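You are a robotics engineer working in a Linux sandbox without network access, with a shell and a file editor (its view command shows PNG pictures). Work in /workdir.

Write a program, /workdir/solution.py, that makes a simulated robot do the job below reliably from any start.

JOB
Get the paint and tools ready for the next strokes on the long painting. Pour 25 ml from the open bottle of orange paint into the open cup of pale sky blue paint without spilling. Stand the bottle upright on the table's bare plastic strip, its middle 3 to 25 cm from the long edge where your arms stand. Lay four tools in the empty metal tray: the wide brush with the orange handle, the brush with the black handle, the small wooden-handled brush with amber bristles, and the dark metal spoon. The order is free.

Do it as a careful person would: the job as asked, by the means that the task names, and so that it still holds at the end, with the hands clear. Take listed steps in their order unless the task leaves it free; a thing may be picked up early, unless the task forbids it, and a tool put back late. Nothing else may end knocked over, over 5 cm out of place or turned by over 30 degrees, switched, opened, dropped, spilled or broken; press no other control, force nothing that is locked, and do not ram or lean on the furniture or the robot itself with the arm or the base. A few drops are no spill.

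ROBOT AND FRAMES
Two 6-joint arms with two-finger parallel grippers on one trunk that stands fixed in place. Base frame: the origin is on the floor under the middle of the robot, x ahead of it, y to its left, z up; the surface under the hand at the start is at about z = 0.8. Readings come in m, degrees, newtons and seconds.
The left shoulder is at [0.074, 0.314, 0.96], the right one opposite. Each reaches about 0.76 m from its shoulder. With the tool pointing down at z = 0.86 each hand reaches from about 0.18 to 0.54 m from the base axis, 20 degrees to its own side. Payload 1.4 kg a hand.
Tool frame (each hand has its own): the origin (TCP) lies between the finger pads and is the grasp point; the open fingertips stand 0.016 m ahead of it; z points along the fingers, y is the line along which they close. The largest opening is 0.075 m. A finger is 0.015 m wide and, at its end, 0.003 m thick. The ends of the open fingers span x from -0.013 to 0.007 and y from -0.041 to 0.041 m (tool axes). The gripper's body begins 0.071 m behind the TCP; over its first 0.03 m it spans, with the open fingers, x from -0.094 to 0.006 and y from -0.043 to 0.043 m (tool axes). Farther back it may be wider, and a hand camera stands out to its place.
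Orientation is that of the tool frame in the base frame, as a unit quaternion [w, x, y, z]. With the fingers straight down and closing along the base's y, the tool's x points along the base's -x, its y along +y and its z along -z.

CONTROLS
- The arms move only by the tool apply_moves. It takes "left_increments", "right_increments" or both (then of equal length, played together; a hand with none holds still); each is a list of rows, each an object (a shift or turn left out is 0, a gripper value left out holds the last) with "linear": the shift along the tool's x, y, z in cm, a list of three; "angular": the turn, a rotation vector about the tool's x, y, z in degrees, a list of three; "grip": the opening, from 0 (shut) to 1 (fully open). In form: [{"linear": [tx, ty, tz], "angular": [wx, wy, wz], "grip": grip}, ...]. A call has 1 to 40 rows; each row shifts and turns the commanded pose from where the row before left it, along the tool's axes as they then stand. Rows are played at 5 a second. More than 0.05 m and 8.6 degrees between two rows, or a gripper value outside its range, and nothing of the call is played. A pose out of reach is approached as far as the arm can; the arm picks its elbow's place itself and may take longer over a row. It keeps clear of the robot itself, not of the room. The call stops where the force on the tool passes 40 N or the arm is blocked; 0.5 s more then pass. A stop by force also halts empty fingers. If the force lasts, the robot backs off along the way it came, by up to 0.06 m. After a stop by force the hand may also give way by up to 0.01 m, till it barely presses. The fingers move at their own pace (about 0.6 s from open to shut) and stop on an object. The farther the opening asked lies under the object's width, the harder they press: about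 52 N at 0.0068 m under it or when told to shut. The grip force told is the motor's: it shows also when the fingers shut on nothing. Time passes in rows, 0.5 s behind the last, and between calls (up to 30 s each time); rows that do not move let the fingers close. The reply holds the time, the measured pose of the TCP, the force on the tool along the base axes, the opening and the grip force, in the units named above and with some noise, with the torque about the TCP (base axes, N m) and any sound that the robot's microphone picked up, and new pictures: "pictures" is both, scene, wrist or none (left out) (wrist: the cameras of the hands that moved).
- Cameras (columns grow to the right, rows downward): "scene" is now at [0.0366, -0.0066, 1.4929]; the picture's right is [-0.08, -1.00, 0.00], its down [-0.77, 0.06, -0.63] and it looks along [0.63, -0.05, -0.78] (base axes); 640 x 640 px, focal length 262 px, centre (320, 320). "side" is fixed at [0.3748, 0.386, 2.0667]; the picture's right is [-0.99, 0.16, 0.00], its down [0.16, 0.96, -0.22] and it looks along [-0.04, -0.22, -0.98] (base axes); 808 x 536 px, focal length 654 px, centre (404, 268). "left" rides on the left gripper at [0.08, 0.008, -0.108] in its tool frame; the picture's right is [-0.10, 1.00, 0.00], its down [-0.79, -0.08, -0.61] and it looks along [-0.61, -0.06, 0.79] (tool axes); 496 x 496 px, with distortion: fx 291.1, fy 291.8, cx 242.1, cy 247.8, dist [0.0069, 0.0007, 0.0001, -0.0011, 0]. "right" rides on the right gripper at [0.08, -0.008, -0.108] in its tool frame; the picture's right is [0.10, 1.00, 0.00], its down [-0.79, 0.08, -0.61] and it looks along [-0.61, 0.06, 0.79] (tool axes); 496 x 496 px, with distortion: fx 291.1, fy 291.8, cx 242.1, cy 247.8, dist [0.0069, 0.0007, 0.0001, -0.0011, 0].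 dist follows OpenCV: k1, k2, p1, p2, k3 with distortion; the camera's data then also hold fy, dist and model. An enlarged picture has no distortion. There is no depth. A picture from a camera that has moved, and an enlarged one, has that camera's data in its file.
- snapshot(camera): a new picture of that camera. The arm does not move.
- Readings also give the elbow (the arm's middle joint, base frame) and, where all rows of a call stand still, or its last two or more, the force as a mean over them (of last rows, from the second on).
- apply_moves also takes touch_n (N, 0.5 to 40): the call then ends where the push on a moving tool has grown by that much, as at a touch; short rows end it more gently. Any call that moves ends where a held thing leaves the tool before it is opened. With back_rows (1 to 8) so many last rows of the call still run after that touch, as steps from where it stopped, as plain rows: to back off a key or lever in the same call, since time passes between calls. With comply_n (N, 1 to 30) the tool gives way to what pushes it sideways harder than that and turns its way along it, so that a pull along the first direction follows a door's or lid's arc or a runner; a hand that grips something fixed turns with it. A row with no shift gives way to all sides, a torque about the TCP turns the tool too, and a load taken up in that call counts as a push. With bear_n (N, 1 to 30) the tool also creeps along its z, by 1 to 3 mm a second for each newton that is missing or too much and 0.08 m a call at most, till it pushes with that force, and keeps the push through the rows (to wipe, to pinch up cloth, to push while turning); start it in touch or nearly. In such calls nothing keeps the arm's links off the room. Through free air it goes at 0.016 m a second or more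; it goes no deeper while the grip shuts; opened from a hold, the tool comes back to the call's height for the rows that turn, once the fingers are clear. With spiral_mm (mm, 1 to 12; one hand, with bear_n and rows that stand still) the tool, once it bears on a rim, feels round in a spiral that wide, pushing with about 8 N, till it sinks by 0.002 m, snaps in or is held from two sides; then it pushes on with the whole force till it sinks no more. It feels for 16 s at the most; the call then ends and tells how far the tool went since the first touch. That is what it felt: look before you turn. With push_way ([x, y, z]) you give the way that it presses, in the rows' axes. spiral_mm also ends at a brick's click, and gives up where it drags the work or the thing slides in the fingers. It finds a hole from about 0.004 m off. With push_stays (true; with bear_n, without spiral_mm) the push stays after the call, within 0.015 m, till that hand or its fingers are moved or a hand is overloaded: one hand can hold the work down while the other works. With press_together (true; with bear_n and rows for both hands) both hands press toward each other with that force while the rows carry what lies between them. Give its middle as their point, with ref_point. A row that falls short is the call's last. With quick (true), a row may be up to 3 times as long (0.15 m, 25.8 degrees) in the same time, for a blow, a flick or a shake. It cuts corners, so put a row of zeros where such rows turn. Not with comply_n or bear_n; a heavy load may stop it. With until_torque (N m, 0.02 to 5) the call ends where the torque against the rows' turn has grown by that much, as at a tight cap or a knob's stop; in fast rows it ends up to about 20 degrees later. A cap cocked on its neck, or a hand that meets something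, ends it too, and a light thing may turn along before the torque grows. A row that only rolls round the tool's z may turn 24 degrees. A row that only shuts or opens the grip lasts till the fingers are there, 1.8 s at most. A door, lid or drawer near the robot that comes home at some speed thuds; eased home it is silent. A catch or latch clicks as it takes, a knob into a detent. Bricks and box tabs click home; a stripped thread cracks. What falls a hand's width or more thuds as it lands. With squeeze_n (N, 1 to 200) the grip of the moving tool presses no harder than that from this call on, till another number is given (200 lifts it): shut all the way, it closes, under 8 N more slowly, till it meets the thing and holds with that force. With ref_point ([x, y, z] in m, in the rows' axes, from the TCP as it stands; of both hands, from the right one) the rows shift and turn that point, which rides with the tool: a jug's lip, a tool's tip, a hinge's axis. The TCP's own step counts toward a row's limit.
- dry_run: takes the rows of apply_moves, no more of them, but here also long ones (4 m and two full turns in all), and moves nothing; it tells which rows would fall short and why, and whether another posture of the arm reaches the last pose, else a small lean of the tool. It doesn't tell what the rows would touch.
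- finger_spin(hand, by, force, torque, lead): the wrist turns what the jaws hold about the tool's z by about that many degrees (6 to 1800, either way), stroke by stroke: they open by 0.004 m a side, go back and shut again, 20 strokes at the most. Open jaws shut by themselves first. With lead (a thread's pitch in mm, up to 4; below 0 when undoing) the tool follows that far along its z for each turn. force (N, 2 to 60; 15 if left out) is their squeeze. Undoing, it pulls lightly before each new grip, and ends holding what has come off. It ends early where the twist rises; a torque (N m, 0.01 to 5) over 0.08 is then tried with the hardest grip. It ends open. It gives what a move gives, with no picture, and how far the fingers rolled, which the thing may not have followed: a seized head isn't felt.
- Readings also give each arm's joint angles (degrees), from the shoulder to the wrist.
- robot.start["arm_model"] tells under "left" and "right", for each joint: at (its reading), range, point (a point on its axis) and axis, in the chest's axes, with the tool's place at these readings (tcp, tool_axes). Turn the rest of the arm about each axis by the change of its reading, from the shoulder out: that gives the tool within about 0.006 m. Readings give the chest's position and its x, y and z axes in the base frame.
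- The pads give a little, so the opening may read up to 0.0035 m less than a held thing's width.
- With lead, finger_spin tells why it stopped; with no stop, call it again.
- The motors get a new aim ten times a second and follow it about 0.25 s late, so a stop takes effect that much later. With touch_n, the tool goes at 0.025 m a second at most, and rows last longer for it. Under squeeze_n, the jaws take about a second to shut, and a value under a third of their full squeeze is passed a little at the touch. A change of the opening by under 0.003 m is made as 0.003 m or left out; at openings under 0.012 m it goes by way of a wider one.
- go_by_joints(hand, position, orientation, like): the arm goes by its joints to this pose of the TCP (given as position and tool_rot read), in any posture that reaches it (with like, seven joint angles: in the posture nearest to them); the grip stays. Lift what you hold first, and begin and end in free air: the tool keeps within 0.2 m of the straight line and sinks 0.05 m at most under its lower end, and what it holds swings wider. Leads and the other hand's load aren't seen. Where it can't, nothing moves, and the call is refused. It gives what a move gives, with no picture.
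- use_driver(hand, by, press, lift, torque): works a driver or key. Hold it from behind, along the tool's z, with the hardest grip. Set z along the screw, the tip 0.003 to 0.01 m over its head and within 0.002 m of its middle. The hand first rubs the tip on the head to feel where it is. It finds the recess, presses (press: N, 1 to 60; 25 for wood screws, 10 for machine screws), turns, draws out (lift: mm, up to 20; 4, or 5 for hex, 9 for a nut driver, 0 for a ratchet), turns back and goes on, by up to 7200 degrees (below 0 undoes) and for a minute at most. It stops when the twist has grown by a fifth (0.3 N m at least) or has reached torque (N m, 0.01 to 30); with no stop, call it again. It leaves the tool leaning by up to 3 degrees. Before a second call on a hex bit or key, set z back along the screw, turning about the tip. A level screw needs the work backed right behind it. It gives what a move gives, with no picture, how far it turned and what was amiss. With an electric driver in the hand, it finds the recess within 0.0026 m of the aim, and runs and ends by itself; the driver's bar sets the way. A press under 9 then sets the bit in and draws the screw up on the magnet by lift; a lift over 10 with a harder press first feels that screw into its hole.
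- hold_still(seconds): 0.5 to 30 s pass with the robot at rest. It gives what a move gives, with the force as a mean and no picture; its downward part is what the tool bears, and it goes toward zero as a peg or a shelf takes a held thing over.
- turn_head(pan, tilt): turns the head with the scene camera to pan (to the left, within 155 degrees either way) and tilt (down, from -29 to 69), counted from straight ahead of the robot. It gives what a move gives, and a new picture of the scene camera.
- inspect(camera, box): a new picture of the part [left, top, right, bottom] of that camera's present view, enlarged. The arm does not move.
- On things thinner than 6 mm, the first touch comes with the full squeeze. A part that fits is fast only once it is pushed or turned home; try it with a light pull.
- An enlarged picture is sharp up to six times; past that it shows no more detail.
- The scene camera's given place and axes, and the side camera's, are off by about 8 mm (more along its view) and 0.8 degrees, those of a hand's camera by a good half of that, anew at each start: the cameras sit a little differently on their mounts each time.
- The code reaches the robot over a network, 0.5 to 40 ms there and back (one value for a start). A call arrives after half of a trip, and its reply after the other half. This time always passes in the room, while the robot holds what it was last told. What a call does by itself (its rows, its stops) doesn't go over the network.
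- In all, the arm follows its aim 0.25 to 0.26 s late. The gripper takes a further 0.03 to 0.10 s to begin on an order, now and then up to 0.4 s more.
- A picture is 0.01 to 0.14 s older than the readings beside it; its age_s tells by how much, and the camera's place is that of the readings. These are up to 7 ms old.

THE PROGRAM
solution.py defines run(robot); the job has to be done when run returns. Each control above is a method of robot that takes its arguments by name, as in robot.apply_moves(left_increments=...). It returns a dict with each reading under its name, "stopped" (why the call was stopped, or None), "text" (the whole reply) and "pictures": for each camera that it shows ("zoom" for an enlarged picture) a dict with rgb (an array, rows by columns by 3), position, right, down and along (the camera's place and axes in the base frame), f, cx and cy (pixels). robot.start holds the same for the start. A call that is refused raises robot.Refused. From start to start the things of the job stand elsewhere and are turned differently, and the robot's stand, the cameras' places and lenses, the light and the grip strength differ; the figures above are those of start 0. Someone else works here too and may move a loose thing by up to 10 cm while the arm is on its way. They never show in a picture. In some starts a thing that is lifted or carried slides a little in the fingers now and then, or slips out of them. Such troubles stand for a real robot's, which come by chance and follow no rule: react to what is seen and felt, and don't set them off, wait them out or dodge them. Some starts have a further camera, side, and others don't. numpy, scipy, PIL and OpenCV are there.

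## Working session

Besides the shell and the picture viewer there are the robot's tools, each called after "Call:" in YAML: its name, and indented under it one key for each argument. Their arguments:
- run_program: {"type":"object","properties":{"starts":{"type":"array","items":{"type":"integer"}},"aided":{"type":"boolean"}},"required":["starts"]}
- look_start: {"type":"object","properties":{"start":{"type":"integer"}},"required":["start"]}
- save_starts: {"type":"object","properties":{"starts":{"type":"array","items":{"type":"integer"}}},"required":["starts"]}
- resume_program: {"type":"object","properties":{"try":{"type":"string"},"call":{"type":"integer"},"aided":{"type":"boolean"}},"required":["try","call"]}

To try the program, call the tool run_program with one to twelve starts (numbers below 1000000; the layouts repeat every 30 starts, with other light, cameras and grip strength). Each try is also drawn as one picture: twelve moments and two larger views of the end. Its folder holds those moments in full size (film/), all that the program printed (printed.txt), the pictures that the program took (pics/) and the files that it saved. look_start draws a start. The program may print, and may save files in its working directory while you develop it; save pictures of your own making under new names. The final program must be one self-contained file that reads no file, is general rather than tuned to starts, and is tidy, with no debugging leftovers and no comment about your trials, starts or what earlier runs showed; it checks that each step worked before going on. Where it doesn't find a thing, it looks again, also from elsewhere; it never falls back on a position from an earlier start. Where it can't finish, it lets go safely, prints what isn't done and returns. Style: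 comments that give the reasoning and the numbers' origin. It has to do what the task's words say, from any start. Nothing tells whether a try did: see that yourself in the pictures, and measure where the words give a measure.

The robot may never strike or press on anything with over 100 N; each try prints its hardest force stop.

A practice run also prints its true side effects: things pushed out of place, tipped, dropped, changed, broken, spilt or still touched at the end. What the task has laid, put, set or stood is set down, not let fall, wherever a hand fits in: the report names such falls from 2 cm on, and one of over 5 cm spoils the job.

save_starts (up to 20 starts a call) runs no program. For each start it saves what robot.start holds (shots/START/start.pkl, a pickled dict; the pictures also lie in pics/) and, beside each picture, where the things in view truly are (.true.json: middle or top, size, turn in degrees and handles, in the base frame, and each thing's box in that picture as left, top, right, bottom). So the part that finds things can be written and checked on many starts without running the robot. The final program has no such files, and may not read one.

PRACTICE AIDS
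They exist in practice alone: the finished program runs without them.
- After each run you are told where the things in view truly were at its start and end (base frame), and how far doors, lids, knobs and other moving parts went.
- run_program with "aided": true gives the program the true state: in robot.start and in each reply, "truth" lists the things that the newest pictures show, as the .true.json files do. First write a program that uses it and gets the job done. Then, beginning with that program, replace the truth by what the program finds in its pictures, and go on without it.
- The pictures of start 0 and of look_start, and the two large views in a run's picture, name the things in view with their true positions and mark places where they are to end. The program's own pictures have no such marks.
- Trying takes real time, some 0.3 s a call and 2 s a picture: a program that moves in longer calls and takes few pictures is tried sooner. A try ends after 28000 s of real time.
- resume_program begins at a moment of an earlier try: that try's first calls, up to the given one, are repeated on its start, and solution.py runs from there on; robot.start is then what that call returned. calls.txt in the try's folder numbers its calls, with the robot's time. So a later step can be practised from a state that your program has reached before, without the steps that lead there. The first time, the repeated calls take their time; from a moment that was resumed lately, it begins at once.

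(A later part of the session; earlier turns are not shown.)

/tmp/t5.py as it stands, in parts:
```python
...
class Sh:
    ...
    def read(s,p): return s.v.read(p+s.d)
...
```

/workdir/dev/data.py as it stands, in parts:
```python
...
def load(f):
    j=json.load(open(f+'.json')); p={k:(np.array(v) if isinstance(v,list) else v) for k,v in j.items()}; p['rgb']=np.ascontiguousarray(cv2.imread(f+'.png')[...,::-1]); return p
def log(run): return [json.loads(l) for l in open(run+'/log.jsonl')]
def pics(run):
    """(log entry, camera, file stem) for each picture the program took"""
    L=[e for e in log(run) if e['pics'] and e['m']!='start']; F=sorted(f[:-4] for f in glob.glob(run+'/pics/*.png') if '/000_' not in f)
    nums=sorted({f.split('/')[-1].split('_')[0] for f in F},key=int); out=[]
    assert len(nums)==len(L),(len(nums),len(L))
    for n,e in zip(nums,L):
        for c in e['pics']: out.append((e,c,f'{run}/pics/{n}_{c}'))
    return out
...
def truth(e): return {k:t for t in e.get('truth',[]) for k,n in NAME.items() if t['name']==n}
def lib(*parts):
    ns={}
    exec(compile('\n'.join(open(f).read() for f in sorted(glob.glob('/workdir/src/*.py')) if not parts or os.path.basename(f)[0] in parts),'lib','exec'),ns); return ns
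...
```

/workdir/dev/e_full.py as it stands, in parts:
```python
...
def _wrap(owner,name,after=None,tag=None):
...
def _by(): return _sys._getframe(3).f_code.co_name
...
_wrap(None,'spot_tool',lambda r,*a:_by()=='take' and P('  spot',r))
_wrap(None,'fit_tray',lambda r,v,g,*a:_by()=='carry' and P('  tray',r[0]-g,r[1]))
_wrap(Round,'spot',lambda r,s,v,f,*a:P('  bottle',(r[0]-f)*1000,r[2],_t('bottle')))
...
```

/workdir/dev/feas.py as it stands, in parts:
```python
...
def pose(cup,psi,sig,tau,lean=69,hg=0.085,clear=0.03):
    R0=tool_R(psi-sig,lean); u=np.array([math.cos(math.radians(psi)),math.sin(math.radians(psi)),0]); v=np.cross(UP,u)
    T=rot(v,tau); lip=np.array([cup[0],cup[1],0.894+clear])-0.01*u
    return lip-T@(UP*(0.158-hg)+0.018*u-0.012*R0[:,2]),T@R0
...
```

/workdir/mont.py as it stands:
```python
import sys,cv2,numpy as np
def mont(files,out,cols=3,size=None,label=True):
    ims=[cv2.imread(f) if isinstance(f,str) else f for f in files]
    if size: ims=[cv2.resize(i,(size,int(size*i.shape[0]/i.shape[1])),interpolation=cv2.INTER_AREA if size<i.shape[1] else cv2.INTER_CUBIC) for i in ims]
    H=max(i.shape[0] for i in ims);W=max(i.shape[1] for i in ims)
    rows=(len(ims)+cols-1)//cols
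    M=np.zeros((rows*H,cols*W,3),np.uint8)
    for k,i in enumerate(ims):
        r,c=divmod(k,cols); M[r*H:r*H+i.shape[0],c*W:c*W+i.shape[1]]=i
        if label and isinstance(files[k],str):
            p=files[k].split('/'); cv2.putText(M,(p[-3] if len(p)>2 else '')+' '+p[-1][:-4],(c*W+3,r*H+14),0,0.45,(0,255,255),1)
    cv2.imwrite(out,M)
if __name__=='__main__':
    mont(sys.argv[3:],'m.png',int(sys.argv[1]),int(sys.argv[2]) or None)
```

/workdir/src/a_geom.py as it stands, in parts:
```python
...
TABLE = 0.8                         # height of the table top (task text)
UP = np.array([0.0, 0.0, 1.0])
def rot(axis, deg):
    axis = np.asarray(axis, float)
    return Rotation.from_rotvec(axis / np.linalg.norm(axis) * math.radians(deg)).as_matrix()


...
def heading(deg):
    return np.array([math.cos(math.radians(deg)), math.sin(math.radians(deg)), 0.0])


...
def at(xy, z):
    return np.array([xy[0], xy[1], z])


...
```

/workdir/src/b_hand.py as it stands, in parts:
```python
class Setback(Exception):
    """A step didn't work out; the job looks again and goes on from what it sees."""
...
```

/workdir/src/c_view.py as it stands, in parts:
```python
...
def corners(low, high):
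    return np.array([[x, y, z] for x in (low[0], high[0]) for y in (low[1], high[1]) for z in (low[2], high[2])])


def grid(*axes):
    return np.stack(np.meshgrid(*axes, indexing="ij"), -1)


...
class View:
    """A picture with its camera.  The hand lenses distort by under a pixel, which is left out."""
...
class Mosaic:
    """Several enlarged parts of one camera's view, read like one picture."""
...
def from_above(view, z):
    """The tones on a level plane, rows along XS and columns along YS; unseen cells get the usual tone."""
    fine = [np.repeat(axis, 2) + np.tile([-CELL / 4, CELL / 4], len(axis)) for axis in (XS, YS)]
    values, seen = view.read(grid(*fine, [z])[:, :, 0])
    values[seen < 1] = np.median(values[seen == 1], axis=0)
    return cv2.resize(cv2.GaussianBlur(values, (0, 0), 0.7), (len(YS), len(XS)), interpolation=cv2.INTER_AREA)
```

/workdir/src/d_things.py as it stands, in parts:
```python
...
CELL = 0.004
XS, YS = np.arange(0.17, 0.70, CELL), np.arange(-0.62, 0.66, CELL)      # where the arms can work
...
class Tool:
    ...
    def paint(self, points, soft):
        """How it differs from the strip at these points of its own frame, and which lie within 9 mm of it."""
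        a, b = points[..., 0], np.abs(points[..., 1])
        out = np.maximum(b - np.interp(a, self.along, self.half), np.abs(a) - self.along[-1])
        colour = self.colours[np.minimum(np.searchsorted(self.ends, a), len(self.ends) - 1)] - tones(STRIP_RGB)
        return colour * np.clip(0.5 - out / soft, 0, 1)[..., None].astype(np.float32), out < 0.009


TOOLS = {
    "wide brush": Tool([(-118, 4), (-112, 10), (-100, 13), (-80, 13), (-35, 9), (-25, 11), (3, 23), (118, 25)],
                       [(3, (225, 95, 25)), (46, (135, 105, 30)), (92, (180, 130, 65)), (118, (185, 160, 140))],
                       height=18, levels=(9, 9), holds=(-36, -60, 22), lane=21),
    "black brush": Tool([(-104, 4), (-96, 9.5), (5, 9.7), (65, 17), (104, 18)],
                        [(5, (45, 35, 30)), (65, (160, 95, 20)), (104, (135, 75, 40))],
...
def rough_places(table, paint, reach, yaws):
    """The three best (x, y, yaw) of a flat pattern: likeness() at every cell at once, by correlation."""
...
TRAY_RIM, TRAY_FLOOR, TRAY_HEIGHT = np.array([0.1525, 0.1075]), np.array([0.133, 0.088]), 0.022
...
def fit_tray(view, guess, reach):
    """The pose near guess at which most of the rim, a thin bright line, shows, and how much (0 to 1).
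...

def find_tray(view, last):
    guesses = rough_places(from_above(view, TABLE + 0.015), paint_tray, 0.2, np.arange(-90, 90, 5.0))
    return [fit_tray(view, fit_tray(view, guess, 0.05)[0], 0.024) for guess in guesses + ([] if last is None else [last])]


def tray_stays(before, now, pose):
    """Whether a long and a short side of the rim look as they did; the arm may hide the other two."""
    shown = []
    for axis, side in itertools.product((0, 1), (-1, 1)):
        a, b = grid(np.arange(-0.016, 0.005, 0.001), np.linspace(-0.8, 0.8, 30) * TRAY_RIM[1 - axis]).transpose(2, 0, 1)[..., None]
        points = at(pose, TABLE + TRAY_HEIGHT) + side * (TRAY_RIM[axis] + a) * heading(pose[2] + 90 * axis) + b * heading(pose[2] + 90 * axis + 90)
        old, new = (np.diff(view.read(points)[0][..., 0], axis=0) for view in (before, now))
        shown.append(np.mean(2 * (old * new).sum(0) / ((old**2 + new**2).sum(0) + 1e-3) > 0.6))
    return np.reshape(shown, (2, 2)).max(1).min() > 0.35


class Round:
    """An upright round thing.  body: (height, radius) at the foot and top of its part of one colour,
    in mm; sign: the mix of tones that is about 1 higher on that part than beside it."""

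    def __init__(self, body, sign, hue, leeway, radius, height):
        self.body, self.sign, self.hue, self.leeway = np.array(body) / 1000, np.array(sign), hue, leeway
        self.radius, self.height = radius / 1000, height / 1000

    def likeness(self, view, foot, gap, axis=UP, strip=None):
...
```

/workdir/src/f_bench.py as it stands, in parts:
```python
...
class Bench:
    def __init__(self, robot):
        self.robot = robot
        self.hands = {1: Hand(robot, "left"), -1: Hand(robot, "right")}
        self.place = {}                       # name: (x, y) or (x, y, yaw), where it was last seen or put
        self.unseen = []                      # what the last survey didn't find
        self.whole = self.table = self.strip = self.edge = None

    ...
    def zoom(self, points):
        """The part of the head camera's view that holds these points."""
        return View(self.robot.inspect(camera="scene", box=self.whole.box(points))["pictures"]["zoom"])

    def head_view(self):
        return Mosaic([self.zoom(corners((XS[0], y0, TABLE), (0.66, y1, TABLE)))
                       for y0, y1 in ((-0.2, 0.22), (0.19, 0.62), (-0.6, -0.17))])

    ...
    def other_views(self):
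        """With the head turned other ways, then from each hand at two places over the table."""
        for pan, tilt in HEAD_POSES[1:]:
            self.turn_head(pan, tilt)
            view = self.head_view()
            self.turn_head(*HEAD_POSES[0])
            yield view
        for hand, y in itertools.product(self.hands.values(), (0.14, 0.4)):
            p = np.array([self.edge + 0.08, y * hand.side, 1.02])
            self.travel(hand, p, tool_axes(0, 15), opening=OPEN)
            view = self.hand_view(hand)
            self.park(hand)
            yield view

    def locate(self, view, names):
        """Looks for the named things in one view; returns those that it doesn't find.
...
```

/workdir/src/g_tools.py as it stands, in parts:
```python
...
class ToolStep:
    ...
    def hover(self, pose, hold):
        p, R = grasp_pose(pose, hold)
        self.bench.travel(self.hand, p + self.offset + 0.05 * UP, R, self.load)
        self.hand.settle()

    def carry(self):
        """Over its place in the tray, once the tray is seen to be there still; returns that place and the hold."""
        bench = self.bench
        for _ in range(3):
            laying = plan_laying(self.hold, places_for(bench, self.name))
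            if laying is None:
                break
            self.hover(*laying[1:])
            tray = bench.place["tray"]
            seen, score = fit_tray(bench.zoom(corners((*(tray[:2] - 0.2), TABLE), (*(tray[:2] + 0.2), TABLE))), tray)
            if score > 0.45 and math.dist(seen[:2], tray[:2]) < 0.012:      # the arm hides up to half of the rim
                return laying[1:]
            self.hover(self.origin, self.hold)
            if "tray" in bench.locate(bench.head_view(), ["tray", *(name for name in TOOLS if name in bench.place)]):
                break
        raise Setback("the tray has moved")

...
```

View /workdir/m.png

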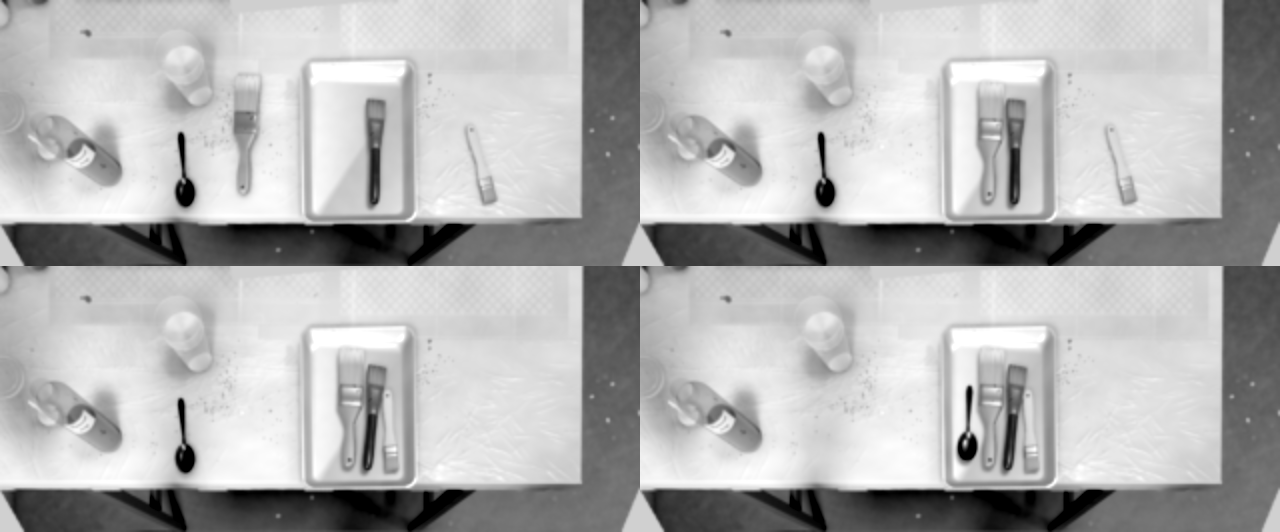

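```bash
cd /workdir && cat > /tmp/t7.py <<'E'
from data import *
import pickle
globals().update(lib())
if not os.path.exists('/tmp/tt.pkl'):
    D=[]
    for run in sorted(glob.glob('runs/0[12]*')):
        try: P=pics(run)
        except Exception as ex: continue
        Z=[]
        for e,c,f in P:
            if e['tag']=='survey' and c=='zoom':
                Z.append(View(load(f)))
                if len(Z)==3:
                    tr=truth(e).get('tray') or truth(log(run)[0]).get('tray'); D.append((run[5:],e['n'],from_above(Mosaic(Z), TABLE + 0.015),np.array([*tr['centre'][:2],tr['yaw']]))); Z=[]
    pickle.dump(D,open('/tmp/tt.pkl','wb'))
D=pickle.load(open('/tmp/tt.pkl','rb')); print(len(D))
def scores(table,paint,reach,yaws):
    layers, squares = cv2.split(table), (table**2).sum(-1)
    offsets, scores = grid(*[np.arange(-round(reach / CELL), round(reach / CELL) + 1) * CELL] * 2), []
    for yaw in yaws:
        look, counts = paint(offsets @ rot(UP, yaw)[:2, :2], 0.007)
        look, w = (look - look[counts].mean(0)) * counts[..., None], counts.astype(np.float32)
        spread = cv2.filter2D(squares, -1, w) - (cv2.filter2D(table, -1, w)**2).sum(-1) / w.sum()
        common = sum(cv2.filter2D(layer, -1, part) for layer, part in zip(layers, cv2.split(look)))
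        scores.append(2 * common / (spread + (look**2).sum()))
    return np.max(scores,0)
G=grid(XS,YS)
for sg,lim in ((0,0),(2,0.1),(3,0.1),(3,0.05),(2,0.04),(4,0.08)):
    out=[]
    for name,n,T,t in D[::2]+D[-12:]:
        X=T if not sg else 0.15*np.tanh((T-cv2.GaussianBlur(T,(0,0),sg))/lim)*np.float32([1,0,0])
        S=scores(X,paint_tray,0.2,np.arange(-90,90,10.)); near=np.linalg.norm(G-t[:2],axis=-1)
        i=np.unravel_index((S-(near>0.06)).argmax(),S.shape); out.append((S[i]/S[near>0.06].max(),near[i]*1000))
    out=np.array(out); print(sg,lim,np.sort(out[:,0])[:5],np.sort(out[:,1])[-5:])
E
./py /tmp/t7.py
```

```text
46
0 0 [0.4489 0.6317 0.6317 0.7026 0.9373] [33.0151 33.0151 33.0606 33.2415 33.2415]
2 0.1 [0.777  0.7882 0.8501 0.8737 1.0227] [36.2491 36.2491 51.9711 51.9711 51.9711]
3 0.1 [0.823  0.834  0.9585 0.9939 1.0951] [32.249  33.2415 33.2415 39.9249 39.9249]
3 0.05 [0.9124 0.9187 1.0082 1.0083 1.0101] [33.1361 33.2415 33.2415 39.9249 39.9249]
2 0.04 [0.8399 0.8526 0.9158 0.9235 0.9501] [39.9249 39.9249 51.9711 51.9711 51.9711]
4 0.08 [0.9693 0.9749 1.0327 1.0333 1.0956] [33.1361 33.2415 33.2415 39.9249 39.9249]
```

```bash
cd /workdir && python3 - <<'E'
s=open('src/d_things.py').read()
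a=s.index('def find_tray(view, last):'); b=s.index('def tray_stays')
s=s[:a]+'''def find_tray(view, last):
    """Likely places, each as (pose, how much of the rim shows); the search ends at one that is beyond doubt."""
    table = from_above(view, TABLE + 0.015)
    faint = np.tanh((table - cv2.GaussianBlur(table, (0, 0), 4)) / 0.08) * np.float32([0.15, 0, 0])      # tools would drown it
    guesses, fits = rough_places(faint, paint_tray, 0.2, np.arange(-90, 90, 5.0)), []
    if last is not None:
        guesses = [*(last + grid([0, -0.07, 0.07], [0, -0.07, 0.07], [0]).reshape(-1, 3)), *guesses]
    for guess in guesses:
        fits.append(fit_tray(view, fit_tray(view, guess, 0.055)[0], 0.024))
        if fits[-1][1] > 0.85:
            break
    return fits


'''+s[b:]
a=s.index('def tray_stays'); b=s.index('class Round')
s=s[:a]+'''def tray_stays(before, now, pose):
    """Whether a long and a short side of the rim look as they did; the arm may hide the other two."""
    shown = np.zeros((2, 2))
    for axis, side in np.ndindex(2, 2):
        out, along = heading(pose[2] + 90 * axis + 180 * side), heading(pose[2] + 90 * axis + 90)
        a, b = grid(np.arange(-0.016, 0.005, 0.001), np.linspace(-0.8, 0.8, 30)).transpose(2, 0, 1)[..., None]
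        points = at(pose, TABLE + TRAY_HEIGHT) + (TRAY_RIM[axis] + a) * out + b * TRAY_RIM[1 - axis] * along
        old, new = (np.diff(view.read(points)[0][..., 0], axis=0) for view in (before, now))
        shown[axis, side] = np.mean(2 * (old * new).sum(0) > 0.6 * (old**2 + new**2).sum(0) + 1e-3)
    return shown.max(1).min() > 0.25


'''+s[b:]
open('src/d_things.py','w').write(s)
s=open('src/f_bench.py').read()
s=s.replace("self.whole = self.table = self.strip = self.edge = None","self.whole = self.view = self.table = self.strip = self.edge = None")
s=s.replace('''        view = self.head_view()
        self.table = from_above(view, TABLE + 0.008)''','''        view = self.view = self.head_view()
        self.table = from_above(view, TABLE + 0.008)''')
open('src/f_bench.py','w').write(s)
s=open('src/g_tools.py').read()
a=s.index("            seen, score = fit_tray"); b=s.index('        raise Setback("the tray has moved")')
s=s[:a]+'''            if tray_stays(bench.view, bench.zoom(corners((*(tray[:2] - 0.2), TABLE), (*(tray[:2] + 0.2), TABLE))), tray):
                return laying[1:]
            self.hover(self.origin, self.hold)
            bench.view = bench.head_view()
            if "tray" in bench.locate(bench.view, ["tray", *(name for name in TOOLS if name in bench.place)]):
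                break
'''+s[b:]
open('src/g_tools.py','w').write(s)
s=open('dev/e_full.py').read()
s=s.replace("""_wrap(None,'fit_tray',lambda r,v,g,*a:_by()=='carry' and P('  tray',r[0]-g,r[1]))""","""_wrap(None,'tray_stays',lambda r,*a:r or P('  tray_stays',r))""")
open('dev/e_full.py','w').write(s)
E
cat > /tmp/t8.py <<'E'
from data import *
import time
globals().update(lib())
for run in ('runs/021_start1','runs/021_start14','runs/019_start17','runs/019_start3'):
    P=pics(run); Z=[]
    for e,c,f in P:
        if e['tag']=='survey' and c=='zoom':
            Z.append(View(load(f)))
            if len(Z)==3:
                v=Mosaic(Z); Z=[]; t=time.time(); F=find_tray(v,None); b=max(F,key=lambda f:f[1]); t1=time.time()-t; F2=find_tray(v,b[0]+[0.06,-0.08,0]); print(e['n'],len(F),b,'%.1f'%t1,len(F2),max(F2,key=lambda f:f[1]),'%.1f'%(time.time()-t-t1))
E
./py /tmp/t8.py
```

```text
8 1 (array([ 0.4105, -0.0573,  1.    ]), np.float32(0.9015869)) 0.6 3 (array([ 0.4104, -0.0579,  1.    ]), np.float32(0.8956764)) 0.8
75 1 (array([ 0.4105, -0.0578,  1.    ]), np.float32(0.90079653)) 0.6 3 (array([ 0.4104, -0.0579,  1.    ]), np.float32(0.8996274)) 0.9
145 1 (array([ 0.4105, -0.0578,  1.    ]), np.float32(0.89920366)) 0.6 3 (array([ 0.4108, -0.0573,  1.    ]), np.float32(0.8994936)) 0.9
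213 1 (array([ 0.4105, -0.0578,  1.    ]), np.float32(0.9002793)) 0.6 3 (array([ 0.4108, -0.0573,  1.    ]), np.float32(0.9033816)) 0.9
384 1 (array([ 0.4105, -0.0578,  1.    ]), np.float32(0.89991724)) 0.6 3 (array([ 0.4104, -0.0579,  1.    ]), np.float32(0.89912724)) 0.9
429 1 (array([ 0.411 , -0.0592,  1.    ]), np.float32(0.9027915)) 0.6 3 (array([ 0.4109, -0.0594,  1.    ]), np.float32(0.90470946)) 0.9
479 1 (array([ 0.411 , -0.0596,  1.    ]), np.float32(0.9061004)) 0.6 3 (array([ 0.4108, -0.0596,  1.    ]), np.float32(0.9001024)) 0.9
521 1 (array([ 0.411 , -0.0601,  1.    ]), np.float32(0.9044305)) 0.6 3 (array([ 0.4108, -0.0596,  1.    ]), np.float32(0.90701646)) 0.9
564 1 (array([ 0.4115, -0.0601,  0.5   ]), np.float32(0.90168893)) 0.6 3 (array([ 0.411 , -0.0608,  1.    ]), np.float32(0.90048575)) 0.9
8 1 (array([ 0.434, -0.153,  0.   ]), np.float32(0.96834993)) 0.6 6 (array([ 0.4341, -0.1531,  0.    ]), np.float32(0.9689717)) 1.3
50 1 (array([ 0.4345, -0.153 ,  0.    ]), np.float32(0.96742356)) 0.6 6 (array([ 0.4346, -0.1531,  0.    ]), np.float32(0.9685277)) 1.3
95 1 (array([ 0.4355, -0.1545, -0.5   ]), np.float32(0.9691735)) 0.6 6 (array([ 0.4351, -0.1546, -0.5   ]), np.float32(0.96905345)) 1.4
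141 1 (array([ 0.436, -0.156, -0.5  ]), np.float32(0.9654348)) 0.6 6 (array([ 0.4355, -0.1565,  0.    ]), np.float32(0.96366006)) 1.4
183 1 (array([ 0.436, -0.155,  0.   ]), np.float32(0.9687978)) 0.6 6 (array([ 0.4361, -0.1551,  0.    ]), np.float32(0.96810234)) 1.4
348 1 (array([ 0.436, -0.155,  0.   ]), np.float32(0.96882653)) 0.6 6 (array([ 0.4361, -0.1551,  0.    ]), np.float32(0.96773165)) 1.4
8 1 (array([ 0.4341, -0.1218, 84.5   ]), np.float32(0.9268514)) 0.7 6 (array([ 0.4341, -0.1217, 84.5   ]), np.float32(0.92770344)) 1.4
8 1 (array([ 0.4152, -0.1561, -4.5   ]), np.float32(0.94728625)) 0.7 6 (array([ 0.4155, -0.1559, -4.5   ]), np.float32(0.9427009)) 1.4
```

```bash
cd /workdir && ./build e_full
```

```text
(no output)
```

Call:
run_program:
  starts: [8,11,13,18,19,21,22,24]
  aided: true

```text
start 8: the program ran to its end; ended at 372 s after 325 calls; force stops 0; side effects: none; picture: runs/022_start8/film.png
truly, at the start (base frame, m): orange squeeze bottle middle [0.415, 0.385, 0.879], turned 165.0 degrees; sky blue paint cup middle [0.482, 0.217, 0.847], turned 94.0 degrees; bare front strip top [0.41, 0.081, 0.8], turned -90.0 degrees; wide orange brush middle [0.421, 0.115, 0.809], turned 0.0 degrees; metal drip tray middle [0.409, -0.148, 0.811], turned 165.0 degrees; black mop brush middle [0.421, 0.036, 0.81], turned 0.0 degrees; small amber brush middle [0.5, -0.385, 0.804], turned -119.0 degrees; old spoon middle [0.36, 0.241, 0.803], turned -114.0 degrees; orange nozzle cap middle [0.4, 0.5, 0.826], turned -90.0 degrees; sky blue cup lid middle [0.48, 0.6, 0.803], turned -90.0 degrees; canvas riser middle [0.73, -0.192, 0.83], turned -76.0 degrees; aqua cup lid middle [0.673, 0.613, 0.886], turned 10.0 degrees; aqua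 paint cup middle [0.673, 0.613, 0.843], turned 10.0 degrees; viridian cup lid middle [0.719, 0.532, 0.898], turned -50.0 degrees; viridian paint cup middle [0.719, 0.531, 0.849], turned -50.0 degrees
truly, at the end (base frame, m): orange squeeze bottle middle [0.418, 0.051, 0.879], turned 88.0 degrees; sky blue paint cup middle [0.482, 0.217, 0.847], turned 94.0 degrees; bare front strip top [0.41, 0.081, 0.8], turned -90.0 degrees; wide orange brush middle [0.416, -0.134, 0.813], turned -16.0 degrees; metal drip tray middle [0.41, -0.147, 0.811], turned 164.0 degrees; black mop brush middle [0.398, -0.179, 0.814], turned -18.0 degrees; small amber brush middle [0.5, -0.385, 0.804], turned -119.0 degrees; old spoon middle [0.389, -0.073, 0.807], turned 164.0 degrees; orange nozzle cap middle [0.4, 0.5, 0.826], turned -90.0 degrees; sky blue cup lid middle [0.48, 0.6, 0.803], turned -90.0 degrees
truly, parts that move: spray trigger turns from 0 (shut) to 20 (open) degrees: -0 at the start, -0 to -0 on the way, -0 at the end
the small brush isn't where it was
the small brush isn't where it was
the small brush isn't where it was
the small brush isn't where it was
the small brush isn't where it was
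Poured 23.6 ml.
Not done: the small brush isn't in the tray.

start 11: the program ran to its end; ended at 345 s after 347 calls; force stops 0; side effects: none; picture: runs/022_start11/film.png
truly, at the start (base frame, m): orange squeeze bottle middle [0.374, 0.452, 0.879], turned 95.0 degrees; sky blue paint cup middle [0.47, 0.26, 0.847], turned -90.0 degrees; bare front strip top [0.36, 0.131, 0.8], turned -90.0 degrees; wide orange brush middle [0.371, 0.165, 0.809], turned 0.0 degrees; metal drip tray middle [0.375, -0.08, 0.811], turned 0.0 degrees; black mop brush middle [0.354, 0.083, 0.81], turned 3.0 degrees; small amber brush middle [0.431, -0.34, 0.804], turned 74.0 degrees; old spoon middle [0.306, 0.361, 0.803], turned 16.0 degrees; orange nozzle tip middle [0.35, 0.55, 0.851], turned -90.0 degrees; orange nozzle cap middle [0.35, 0.55, 0.826], turned -90.0 degrees; sky blue cup lid middle [0.43, 0.65, 0.803], turned -90.0 degrees; canvas riser middle [0.68, -0.142, 0.83], turned -76.0 degrees; aqua cup lid middle [0.623, 0.663, 0.886], turned 10.0 degrees; aqua paint cup middle [0.623, 0.663, 0.843], turned 10.0 degrees; spray trigger middle [0.806, -0.36, 0.956], turned to -0.0 degrees (shut 0.0, open 20.0); viridian cup lid middle [0.669, 0.582, 0.898], turned -50.0 degrees
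truly, at the end (base frame, m): orange squeeze bottle middle [0.36, 0.081, 0.879], turned -26.0 degrees; sky blue paint cup middle [0.47, 0.26, 0.847], turned -90.0 degrees; bare front strip top [0.36, 0.131, 0.8], turned -90.0 degrees; wide orange brush middle [0.383, -0.07, 0.813], turned -1.0 degrees; metal drip tray middle [0.375, -0.083, 0.811], turned 0.0 degrees; black mop brush middle [0.367, -0.125, 0.814], turned -7.0 degrees; small amber brush middle [0.321, -0.162, 0.808], turned -179.0 degrees; old spoon middle [0.337, -0.031, 0.807], turned 4.0 degrees; orange nozzle cap middle [0.35, 0.55, 0.826], turned -90.0 degrees; sky blue cup lid middle [0.43, 0.65, 0.803], turned -90.0 degrees
truly, parts that move: spray trigger turns from 0 (shut) to 20 (open) degrees: -0 at the start, -0 to -0 on the way, -0 at the end
the small brush isn't where it was
Poured 23.4 ml.

start 13: the program ran to its end; ended at 337 s after 335 calls; force stops 0; side effects: none; picture: runs/022_start13/film.png
truly, at the start (base frame, m): orange squeeze bottle middle [0.479, 0.34, 0.879], turned -155.0 degrees; sky blue paint cup middle [0.52, 0.21, 0.847], turned -90.0 degrees; bare front strip top [0.41, 0.081, 0.8], turned -90.0 degrees; wide orange brush middle [0.429, 0.103, 0.809], turned 175.0 degrees; metal drip tray middle [0.425, -0.13, 0.811], turned 0.0 degrees; black mop brush middle [0.395, 0.024, 0.81], turned -178.0 degrees; small amber brush middle [0.461, -0.363, 0.804], turned 26.0 degrees; old spoon middle [0.347, 0.289, 0.803], turned 72.0 degrees; orange nozzle tip middle [0.4, 0.5, 0.851], turned -90.0 degrees; orange nozzle cap middle [0.4, 0.5, 0.826], turned -90.0 degrees; sky blue cup lid middle [0.48, 0.6, 0.803], turned -90.0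 degrees; canvas riser middle [0.73, -0.192, 0.83], turned -76.0 degrees; aqua cup lid middle [0.673, 0.613, 0.886], turned 10.0 degrees; aqua paint cup middle [0.673, 0.613, 0.843], turned 10.0 degrees; viridian cup lid middle [0.719, 0.532, 0.898], turned -50.0 degrees; viridian paint cup middle [0.719, 0.531, 0.849], turned -50.0 degrees
truly, at the end (base frame, m): orange squeeze bottle middle [0.41, 0.078, 0.879], turned 169.0 degrees; sky blue paint cup middle [0.52, 0.21, 0.847], turned -90.0 degrees; bare front strip top [0.41, 0.081, 0.8], turned -90.0 degrees; wide orange brush middle [0.419, -0.111, 0.813], turned 176.0 degrees; metal drip tray middle [0.427, -0.131, 0.811], turned 0.0 degrees; black mop brush middle [0.402, -0.165, 0.814], turned -180.0 degrees; small amber brush middle [0.466, -0.205, 0.808], turned -1.0 degrees; old spoon middle [0.421, -0.068, 0.807], turned 175.0 degrees; orange nozzle tip middle [0.4, 0.5, 0.851], turned -90.0 degrees; orange nozzle cap middle [0.4, 0.5, 0.826], turned -90.0 degrees; sky blue cup lid middle [0.48, 0.6, 0.803], turned -90.0 degrees
truly, parts that move: spray trigger turns from 0 (shut) to 20 (open) degrees: -0 at the start, -0 to -0 on the way, -0 at the end
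Poured 24.8 ml.

start 18: the program ran to its end; ended at 36 s after 23 calls; force stops 0; side effects: none; picture: runs/022_start18/film.png
truly, at the start (base frame, m): orange squeeze bottle middle [0.425, 0.273, 0.879], turned 87.0 degrees; sky blue paint cup middle [0.594, 0.293, 0.847], turned 91.0 degrees; bare front strip top [0.46, 0.031, 0.8], turned -90.0 degrees; wide orange brush middle [0.449, 0.049, 0.809], turned 4.0 degrees; metal drip tray middle [0.475, -0.18, 0.811], turned 0.0 degrees; black mop brush middle [0.443, -0.034, 0.81], turned -180.0 degrees; small amber brush middle [0.523, -0.384, 0.804], turned 158.0 degrees; old spoon middle [0.407, 0.163, 0.803], turned 9.0 degrees; orange nozzle cap middle [0.45, 0.45, 0.826], turned -90.0 degrees; sky blue cup lid middle [0.53, 0.55, 0.803], turned -90.0 degrees; canvas riser middle [0.78, -0.242, 0.83], turned -76.0 degrees; aqua cup lid middle [0.723, 0.563, 0.886], turned 10.0 degrees; aqua paint cup middle [0.723, 0.563, 0.843], turned 10.0 degrees
truly, at the end (base frame, m): orange squeeze bottle middle [0.425, 0.273, 0.879], turned 87.0 degrees; sky blue paint cup middle [0.594, 0.293, 0.847], turned 91.0 degrees; bare front strip top [0.46, 0.031, 0.8], turned -90.0 degrees; wide orange brush middle [0.449, 0.049, 0.809], turned 4.0 degrees; metal drip tray middle [0.475, -0.18, 0.811], turned 0.0 degrees; black mop brush middle [0.443, -0.034, 0.81], turned -180.0 degrees; small amber brush middle [0.523, -0.384, 0.804], turned 158.0 degrees; old spoon middle [0.407, 0.163, 0.803], turned 9.0 degrees; orange nozzle cap middle [0.45, 0.45, 0.826], turned -90.0 degrees; sky blue cup lid middle [0.53, 0.55, 0.803], turned -90.0 degrees
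the fingers didn't close on the wide brush
The wide brush stays in the hand: it couldn't be set down.
Poured 0.0 ml.
Not done: the wide brush isn't in the tray.
Not done: the black brush isn't in the tray.
Not done: the small brush isn't in the tray.
Not done: the spoon isn't in the tray.
Not done: the pour.

start 19: the program ran to its end; ended at 325 s after 320 calls; force stops 0; side effects: bottle orange tipped; spilled 148 ml or g; spilled 11 ml, which were soaked up; bottle orange was dropped, not set down; something was spilt; picture: runs/022_start19/film.png
truly, at the start (base frame, m): orange squeeze bottle middle [0.37, 0.399, 0.879], turned 11.0 degrees; sky blue paint cup middle [0.449, 0.304, 0.847], turned 180.0 degrees; bare front strip top [0.36, 0.081, 0.8], turned -90.0 degrees; wide orange brush middle [0.371, 0.115, 0.809], turned 0.0 degrees; metal drip tray middle [0.345, -0.116, 0.811], turned 175.0 degrees; black mop brush middle [0.342, 0.051, 0.81], turned 179.0 degrees; small amber brush middle [0.384, -0.393, 0.804], turned -85.0 degrees; old spoon middle [0.336, 0.2, 0.803], turned -173.0 degrees; orange nozzle cap middle [0.35, 0.5, 0.826], turned -90.0 degrees; sky blue cup lid middle [0.43, 0.6, 0.803], turned -90.0 degrees; canvas riser middle [0.68, -0.192, 0.83], turned -76.0 degrees; aqua cup lid middle [0.623, 0.613, 0.886], turned 10.0 degrees; aqua paint cup middle [0.623, 0.613, 0.843], turned 10.0 degrees; viridian cup lid middle [0.669, 0.532, 0.898], turned -50.0 degrees; viridian paint cup middle [0.669, 0.531, 0.849], turned -50.0 degrees; mint paint bottle middle [0.697, 0.626, 0.881], turned -70.0 degrees
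truly, at the end (base frame, m): orange squeeze bottle middle [0.507, 0.385, 0.829], turned -157.0 degrees; sky blue paint cup middle [0.45, 0.298, 0.847], turned 172.0 degrees; bare front strip top [0.36, 0.081, 0.8], turned -90.0 degrees; wide orange brush middle [0.352, -0.092, 0.813], turned -3.0 degrees; metal drip tray middle [0.345, -0.119, 0.811], turned 175.0 degrees; black mop brush middle [0.323, -0.142, 0.814], turned -176.0 degrees; small amber brush middle [0.352, -0.179, 0.808], turned -4.0 degrees; old spoon middle [0.312, -0.04, 0.807], turned 178.0 degrees; orange nozzle tip middle [0.35, 0.5, 0.851], turned -90.0 degrees; orange nozzle cap middle [0.35, 0.5, 0.826], turned -90.0 degrees; sky blue cup lid middle [0.43, 0.6, 0.803], turned -90.0 degrees
truly, parts that move: mint flip top turns from 0 (shut) to 130 (open) degrees: -0 at the start, -0 to -0 on the way, -0 at the end; spray trigger turns from 0 (shut) to 20 (open) degrees: -0 at the start, -0 to -0 on the way, -0 at the end
the bottle has slipped out
Poured 0.0 ml.
Not done: the pour.

start 21: the program ran to its end; ended at 316 s after 324 calls; force stops 0; side effects: none; picture: runs/022_start21/film.png
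truly, at the start (base frame, m): orange squeeze bottle middle [0.523, 0.407, 0.879], turned -26.0 degrees; sky blue paint cup middle [0.527, 0.295, 0.847], turned 152.0 degrees; bare front strip top [0.41, 0.131, 0.8], turned -90.0 degrees; wide orange brush middle [0.421, 0.165, 0.809], turned 0.0 degrees; metal drip tray middle [0.407, -0.085, 0.811], turned -177.0 degrees; black mop brush middle [0.421, 0.086, 0.81], turned 0.0 degrees; small amber brush middle [0.441, -0.312, 0.804], turned -141.0 degrees; old spoon middle [0.343, 0.307, 0.803], turned -162.0 degrees; orange nozzle tip middle [0.4, 0.55, 0.851], turned -90.0 degrees; orange nozzle cap middle [0.4, 0.55, 0.826], turned -90.0 degrees; sky blue cup lid middle [0.48, 0.65, 0.803], turned -90.0 degrees; canvas riser middle [0.73, -0.142, 0.83], turned -76.0 degrees; aqua cup lid middle [0.673, 0.663, 0.886], turned 10.0 degrees; aqua paint cup middle [0.673, 0.663, 0.843], turned 10.0 degrees
truly, at the end (base frame, m): orange squeeze bottle middle [0.388, 0.42, 0.879], turned 20.0 degrees; sky blue paint cup middle [0.527, 0.295, 0.847], turned 152.0 degrees; bare front strip top [0.41, 0.131, 0.8], turned -90.0 degrees; wide orange brush middle [0.403, -0.072, 0.813], turned 4.0 degrees; metal drip tray middle [0.407, -0.084, 0.811], turned -178.0 degrees; black mop brush middle [0.395, -0.118, 0.814], turned 2.0 degrees; small amber brush middle [0.37, -0.148, 0.808], turned -176.0 degrees; old spoon middle [0.357, -0.036, 0.807], turned -174.0 degrees; orange nozzle tip middle [0.4, 0.55, 0.851], turned -90.0 degrees; orange nozzle cap middle [0.4, 0.55, 0.826], turned -90.0 degrees; sky blue cup lid middle [0.48, 0.65, 0.803], turned -90.0 degrees
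truly, parts that move: spray trigger turns from 0 (shut) to 20 (open) degrees: -0 at the start, -0 to -0 on the way, -0 at the end; teal nozzle tip turns from 0 (shut) to 130 (open) degrees: -0 at the start, -0 to -0 on the way, -0 at the end
Poured 25.4 ml.

start 22: the program ran to its end; ended at 328 s after 339 calls; force stops 0; side effects: none; picture: runs/022_start22/film.png
truly, at the start (base frame, m): orange squeeze bottle middle [0.481, 0.45, 0.879], turned -71.0 degrees; sky blue paint cup middle [0.513, 0.33, 0.847], turned -1.0 degrees; bare front strip top [0.41, 0.131, 0.8], turned -90.0 degrees; wide orange brush middle [0.421, 0.165, 0.809], turned 0.0 degrees; metal drip tray middle [0.425, -0.08, 0.811], turned 0.0 degrees; black mop brush middle [0.421, 0.086, 0.81], turned 0.0 degrees; small amber brush middle [0.439, -0.376, 0.804], turned 127.0 degrees; old spoon middle [0.38, 0.289, 0.803], turned -128.0 degrees; orange nozzle tip middle [0.4, 0.55, 0.851], turned -90.0 degrees; orange nozzle cap middle [0.4, 0.55, 0.826], turned -90.0 degrees; sky blue cup lid middle [0.48, 0.65, 0.803], turned -90.0 degrees; canvas riser middle [0.73, -0.142, 0.83], turned -76.0 degrees; aqua cup lid middle [0.673, 0.663, 0.886], turned 10.0 degrees; aqua paint cup middle [0.673, 0.663, 0.843], turned 10.0 degrees
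truly, at the end (base frame, m): orange squeeze bottle middle [0.389, 0.403, 0.879], turned -82.0 degrees; sky blue paint cup middle [0.513, 0.33, 0.847], turned -1.0 degrees; bare front strip top [0.41, 0.131, 0.8], turned -90.0 degrees; wide orange brush middle [0.426, -0.08, 0.813], turned 2.0 degrees; metal drip tray middle [0.425, -0.083, 0.811], turned 0.0 degrees; black mop brush middle [0.411, -0.125, 0.814], turned -5.0 degrees; small amber brush middle [0.386, -0.161, 0.808], turned 179.0 degrees; old spoon middle [0.389, -0.035, 0.807], turned 179.0 degrees; orange nozzle tip middle [0.4, 0.55, 0.851], turned -90.0 degrees; orange nozzle cap middle [0.4, 0.55, 0.826], turned -90.0 degrees; sky blue cup lid middle [0.48, 0.65, 0.803], turned -90.0 degrees
truly, parts that move: spray trigger turns from 0 (shut) to 20 (open) degrees: -0 at the start, -0 to -0 on the way, -0 at the end
Poured 27.3 ml.

start 24: the program ran to its end; ended at 322 s after 339 calls; force stops 0; side effects: none; picture: runs/022_start24/film.png
truly, at the start (base frame, m): orange squeeze bottle middle [0.451, 0.384, 0.879], turned 176.0 degrees; sky blue paint cup middle [0.52, 0.16, 0.847], turned -90.0 degrees; bare front strip top [0.41, 0.031, 0.8], turned -90.0 degrees; wide orange brush middle [0.421, 0.065, 0.809], turned 0.0 degrees; metal drip tray middle [0.425, -0.18, 0.811], turned 0.0 degrees; black mop brush middle [0.421, -0.014, 0.81], turned 0.0 degrees; small amber brush middle [0.417, -0.356, 0.804], turned 178.0 degrees; old spoon middle [0.334, 0.191, 0.803], turned -43.0 degrees; orange nozzle cap middle [0.4, 0.45, 0.826], turned -90.0 degrees; sky blue cup lid middle [0.48, 0.55, 0.803], turned -90.0 degrees; canvas riser middle [0.73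, -0.242, 0.83], turned -76.0 degrees; aqua cup lid middle [0.673, 0.563, 0.886], turned 10.0 degrees; aqua paint cup middle [0.673, 0.563, 0.843], turned 10.0 degrees; viridian cup lid middle [0.719, 0.482, 0.898], turned -50.0 degrees; viridian paint cup middle [0.719, 0.481, 0.849], turned -50.0 degrees; mint paint bottle middle [0.747, 0.576, 0.881], turned -70.0 degrees
truly, at the end (base frame, m): orange squeeze bottle middle [0.389, 0.02, 0.879], turned 109.0 degrees; sky blue paint cup middle [0.52, 0.16, 0.847], turned -90.0 degrees; bare front strip top [0.41, 0.031, 0.8], turned -90.0 degrees; wide orange brush middle [0.424, -0.154, 0.814], turned 1.0 degrees; metal drip tray middle [0.426, -0.174, 0.811], turned 0.0 degrees; black mop brush middle [0.415, -0.208, 0.814], turned 1.0 degrees; small amber brush middle [0.386, -0.247, 0.808], turned -180.0 degrees; old spoon middle [0.383, -0.115, 0.807], turned 2.0 degrees; orange nozzle cap middle [0.4, 0.45, 0.826], turned -90.0 degrees; sky blue cup lid middle [0.48, 0.55, 0.803], turned -90.0 degrees
truly, parts that move: mint flip top turns from 0 (shut) to 130 (open) degrees: -0 at the start, -0 to -0 on the way, -0 at the end; spray trigger turns from 0 (shut) to 20 (open) degrees: -0 at the start, -0 to -0 on the way, -0 at the end; teal nozzle tip turns from 0 (shut) to 130 (open) degrees: -0 at the start, -0 to -0 on the way, -0 at the end
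Poured 23.7 ml.
```

```bash
cd /workdir; tail -22 runs/022_start19/notes.txt | cut -c1-900; echo; cat runs/022_start18/notes.txt; echo; grep -A3 "NEXT small" runs/022_start8/notes.txt runs/022_start11/notes.txt | cut -c1-170; cat /tmp/v1.py
```

```text
 209.9 #183   bottle [-5.077  2.906  0.205] 0.950 TRUE [0.37, 0.399, 0.879] y11.0 t0
 215.8 #188   taken 0.053 69 [-13.392  25.001   9.17 ]
 224.6 #194   cup [1.586 4.805] 0.729 TRUE [0.449, 0.304, 0.847] y180.0 t0
 224.6 #194   bottle [ -2.026 -33.728 -25.079] 0.664 TRUE [0.439, 0.368, 0.917] y-5.0 t19
 224.6 #194   line_up 40 True [-11.129  60.088  35.348]
 232.8 #197   search 1.034
 232.8 #199   zero True [ 0.324  0.326 -1.491  0.008] 59.800
 236.1 #202   cup [-0.519  0.227] 0.971 TRUE [0.449, 0.304, 0.847] y180.0 t0
 236.1 #202   bottle [ 2.669 -9.127 -4.608] 0.564 TRUE [0.439, 0.41, 0.928] y-8.0 t21
 236.1 #202   line_up 52 True [-13.833  69.151  39.886]
 273.2 #292   !! let_run left hand: stopped in row 1 (left hand): the held thing left the tool; the commanded pose is now the measured one
 273.2 #292   !! measure_out left hand: stopped in row 1 (left hand): the held thing left the tool; the commanded pose is now the measured one
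 281.6 #294   !! stand the bottle has slipped out
 286.3 #298 locate tray.96 bo.18 wi.84 bl.71 sm.77 sp.71 cup.00 unseen (bottle) cap [0.354 0.492]
 294.9 #303 locate bo.18 unseen (bottle) cap [0.522 0.372]
 298.1 #308 locate bo.00 unseen (bottle) cap [0.522 0.372]
 305.9 #311 locate bo.27 unseen (bottle) cap [0.522 0.372]
 311.7 #314 locate bo.51 unseen (bottle) cap [0.522 0.372]
 319.1 #317 locate bo.23 unseen (bottle) cap [0.522 0.372]
 325.0 #320 locate bo.00 unseen (bottle) cap [0.522 0.372]
 325.0 #320 NEXT None  None 
 325.0 #320 END 54.0:-3.0 55.5:-2.6 57.0:-2.6 58.5:-3.0 60.0:-2.8 61.5:-3.0 63.0:-3.0 64.5:-2.6 66.0:-3.0 66.6:-3.0 67.2:-3.0 67.8:-3.0 68.4:-2.8 69.0:-3.0 69.6:-3.0 70.2:-2.6 70.8:-3.0 71.4:-3.0 72.0:-2.6 72.6:-3.0 73.2:-3.0 73.8:-3.0 74.4:-2.6 75.0:-3.0 75.6:-3.0 76.2:-2.6 76.8:-2.8 77.4:-3.0 78.0:-2.6 78.6:-2.6 79.2:-3.0 79.8:-2.6 80.4:-2.6 81.0:-2.6 81.6:-3.0 82.2:-2.6 82.8:-2.6 83.4:-2.6 84.0:-2.6 84.6:-2.6 85.2:-2.6 85.8:-2.6 86.4:-2.6 87.0:-2.6

  12.1 #8 locate tray.93 bo.87 wi.93 bl.82 sm.85 sp.79 cup.98 unseen () cap None
  12.1 #8 NEXT wide brush (-1 -0.036 0 10 0) [0.439 0.041 3.222] TRUE [0.449, 0.049, 0.809] y4.0 t2
  25.9 #11   spot ([0.454 0.05  3.989] 0.931)
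  27.3 #13   spot ([0.456 0.052 3.809] 0.907)
  36.3 #23   !! take the fingers didn't close on the wide brush
  36.3 #23 END 

runs/022_start8/notes.txt: 111.0 #96 NEXT small brush (-1 -0.008 180 10 0) [   0.503   -0.381 -118.128] TRUE [0.5, -0.385, 0.804] y-119.0 t1
runs/022_start8/notes.txt- 123.3 #99   spot ([   0.497   -0.381 -115.824] 0.468)
runs/022_start8/notes.txt- 123.3 #99   !! take the small brush isn't where it was
runs/022_start8/notes.txt- 128.2 #103 locate tray.86 bo.89 wi.82 bl.89 sm.87 sp.82 cup.98 unseen () cap [0.39  0.472]
--
runs/022_start8/notes.txt: 179.9 #145 NEXT small brush (-1 -0.008 180 10 0) [   0.503   -0.381 -118.132] TRUE [0.5, -0.385, 0.804] y-119.0 t1
runs/022_start8/notes.txt- 191.2 #147   spot ([   0.495   -0.386 -115.77 ] 0.521)
runs/022_start8/notes.txt- 191.2 #147   !! take the small brush isn't where it was
runs/022_start8/notes.txt- 196.1 #151 locate tray.86 bo.89 wi.85 bl.90 sm.87 sp.74 cup.98 unseen () cap [0.39  0.472]
runs/022_start8/notes.txt: 196.1 #151 NEXT small brush (-1 -0.008 180 10 0) [   0.503   -0.381 -118.245] TRUE [0.5, -0.385, 0.804] y-119.0 t1
runs/022_start8/notes.txt- 207.4 #153   spot ([   0.495   -0.385 -115.194] 0.491)
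runs/022_start8/notes.txt- 207.4 #153   !! take the small brush isn't where it was
runs/022_start8/notes.txt- 212.3 #157 locate tray.86 bo.90 wi.85 bl.90 sm.87 sp.74 cup.98 unseen () cap [0.39  0.472]
runs/022_start8/notes.txt: 212.3 #157 NEXT small brush (-1 -0.008 180 10 0) [   0.503   -0.382 -118.182] TRUE [0.5, -0.385, 0.804] y-119.0 t1
runs/022_start8/notes.txt- 223.7 #159   spot ([   0.498   -0.38  -115.772] 0.494)
runs/022_start8/notes.txt- 223.7 #159   !! take the small brush isn't where it was
runs/022_start8/notes.txt- 228.6 #163 locate tray.85 bo.90 wi.85 bl.90 sm.87 sp.74 cup.98 unseen () cap [0.39  0.472]
runs/022_start8/notes.txt: 228.6 #163 NEXT small brush (-1 -0.008 180 10 0) [   0.503   -0.381 -118.096] TRUE [0.5, -0.385, 0.804] y-119.0 t1
runs/022_start8/notes.txt- 239.9 #165   spot ([   0.496   -0.382 -115.548] 0.482)
runs/022_start8/notes.txt- 239.9 #165   !! take the small brush isn't where it was
runs/022_start8/notes.txt- 244.8 #169 locate tray.85 bo.90 wi.85 bl.90 sm.87 sp.73 cup.98 unseen () cap [0.39  0.472]
--
runs/022_start11/notes.txt: 105.2 #88 NEXT small brush (-1 -0.008 180 10 0) [ 0.436 -0.333 74.348] TRUE [0.431, -0.34, 0.804] y74.0 t1
runs/022_start11/notes.txt- 115.6 #91   spot ([ 0.427 -0.353 74.128] 0.750)
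runs/022_start11/notes.txt- 117.6 #94   spot ([ 0.427 -0.344 75.186] 0.527)
runs/022_start11/notes.txt- 117.6 #94   !! take the small brush isn't where it was
--
runs/022_start11/notes.txt: 168.2 #138 NEXT small brush (-1 -0.008 180 10 0) [ 0.436 -0.333 74.232] TRUE [0.431, -0.34, 0.804] y74.0 t1
runs/022_start11/notes.txt- 177.7 #140   spot ([ 0.426 -0.351 74.085] 0.738)
runs/022_start11/notes.txt- 179.0 #142   spot ([ 0.425 -0.352 74.826] 0.592)
runs/022_start11/notes.txt- 194.1 #160   taken 0.018 [-10.792 -19.089   0.   ] TRUE [0.423, -0.338, 0.858] y75.0 t3
from data import *
import sys
run=sys.argv[1]; P=pics(run)
F=[f+'.png' for e,c,f in P if e['tag'].split(' ')[0] in sys.argv[2].split(',')]
mont(F,'m.png',int(sys.argv[3]),int(sys.argv[4]))
```

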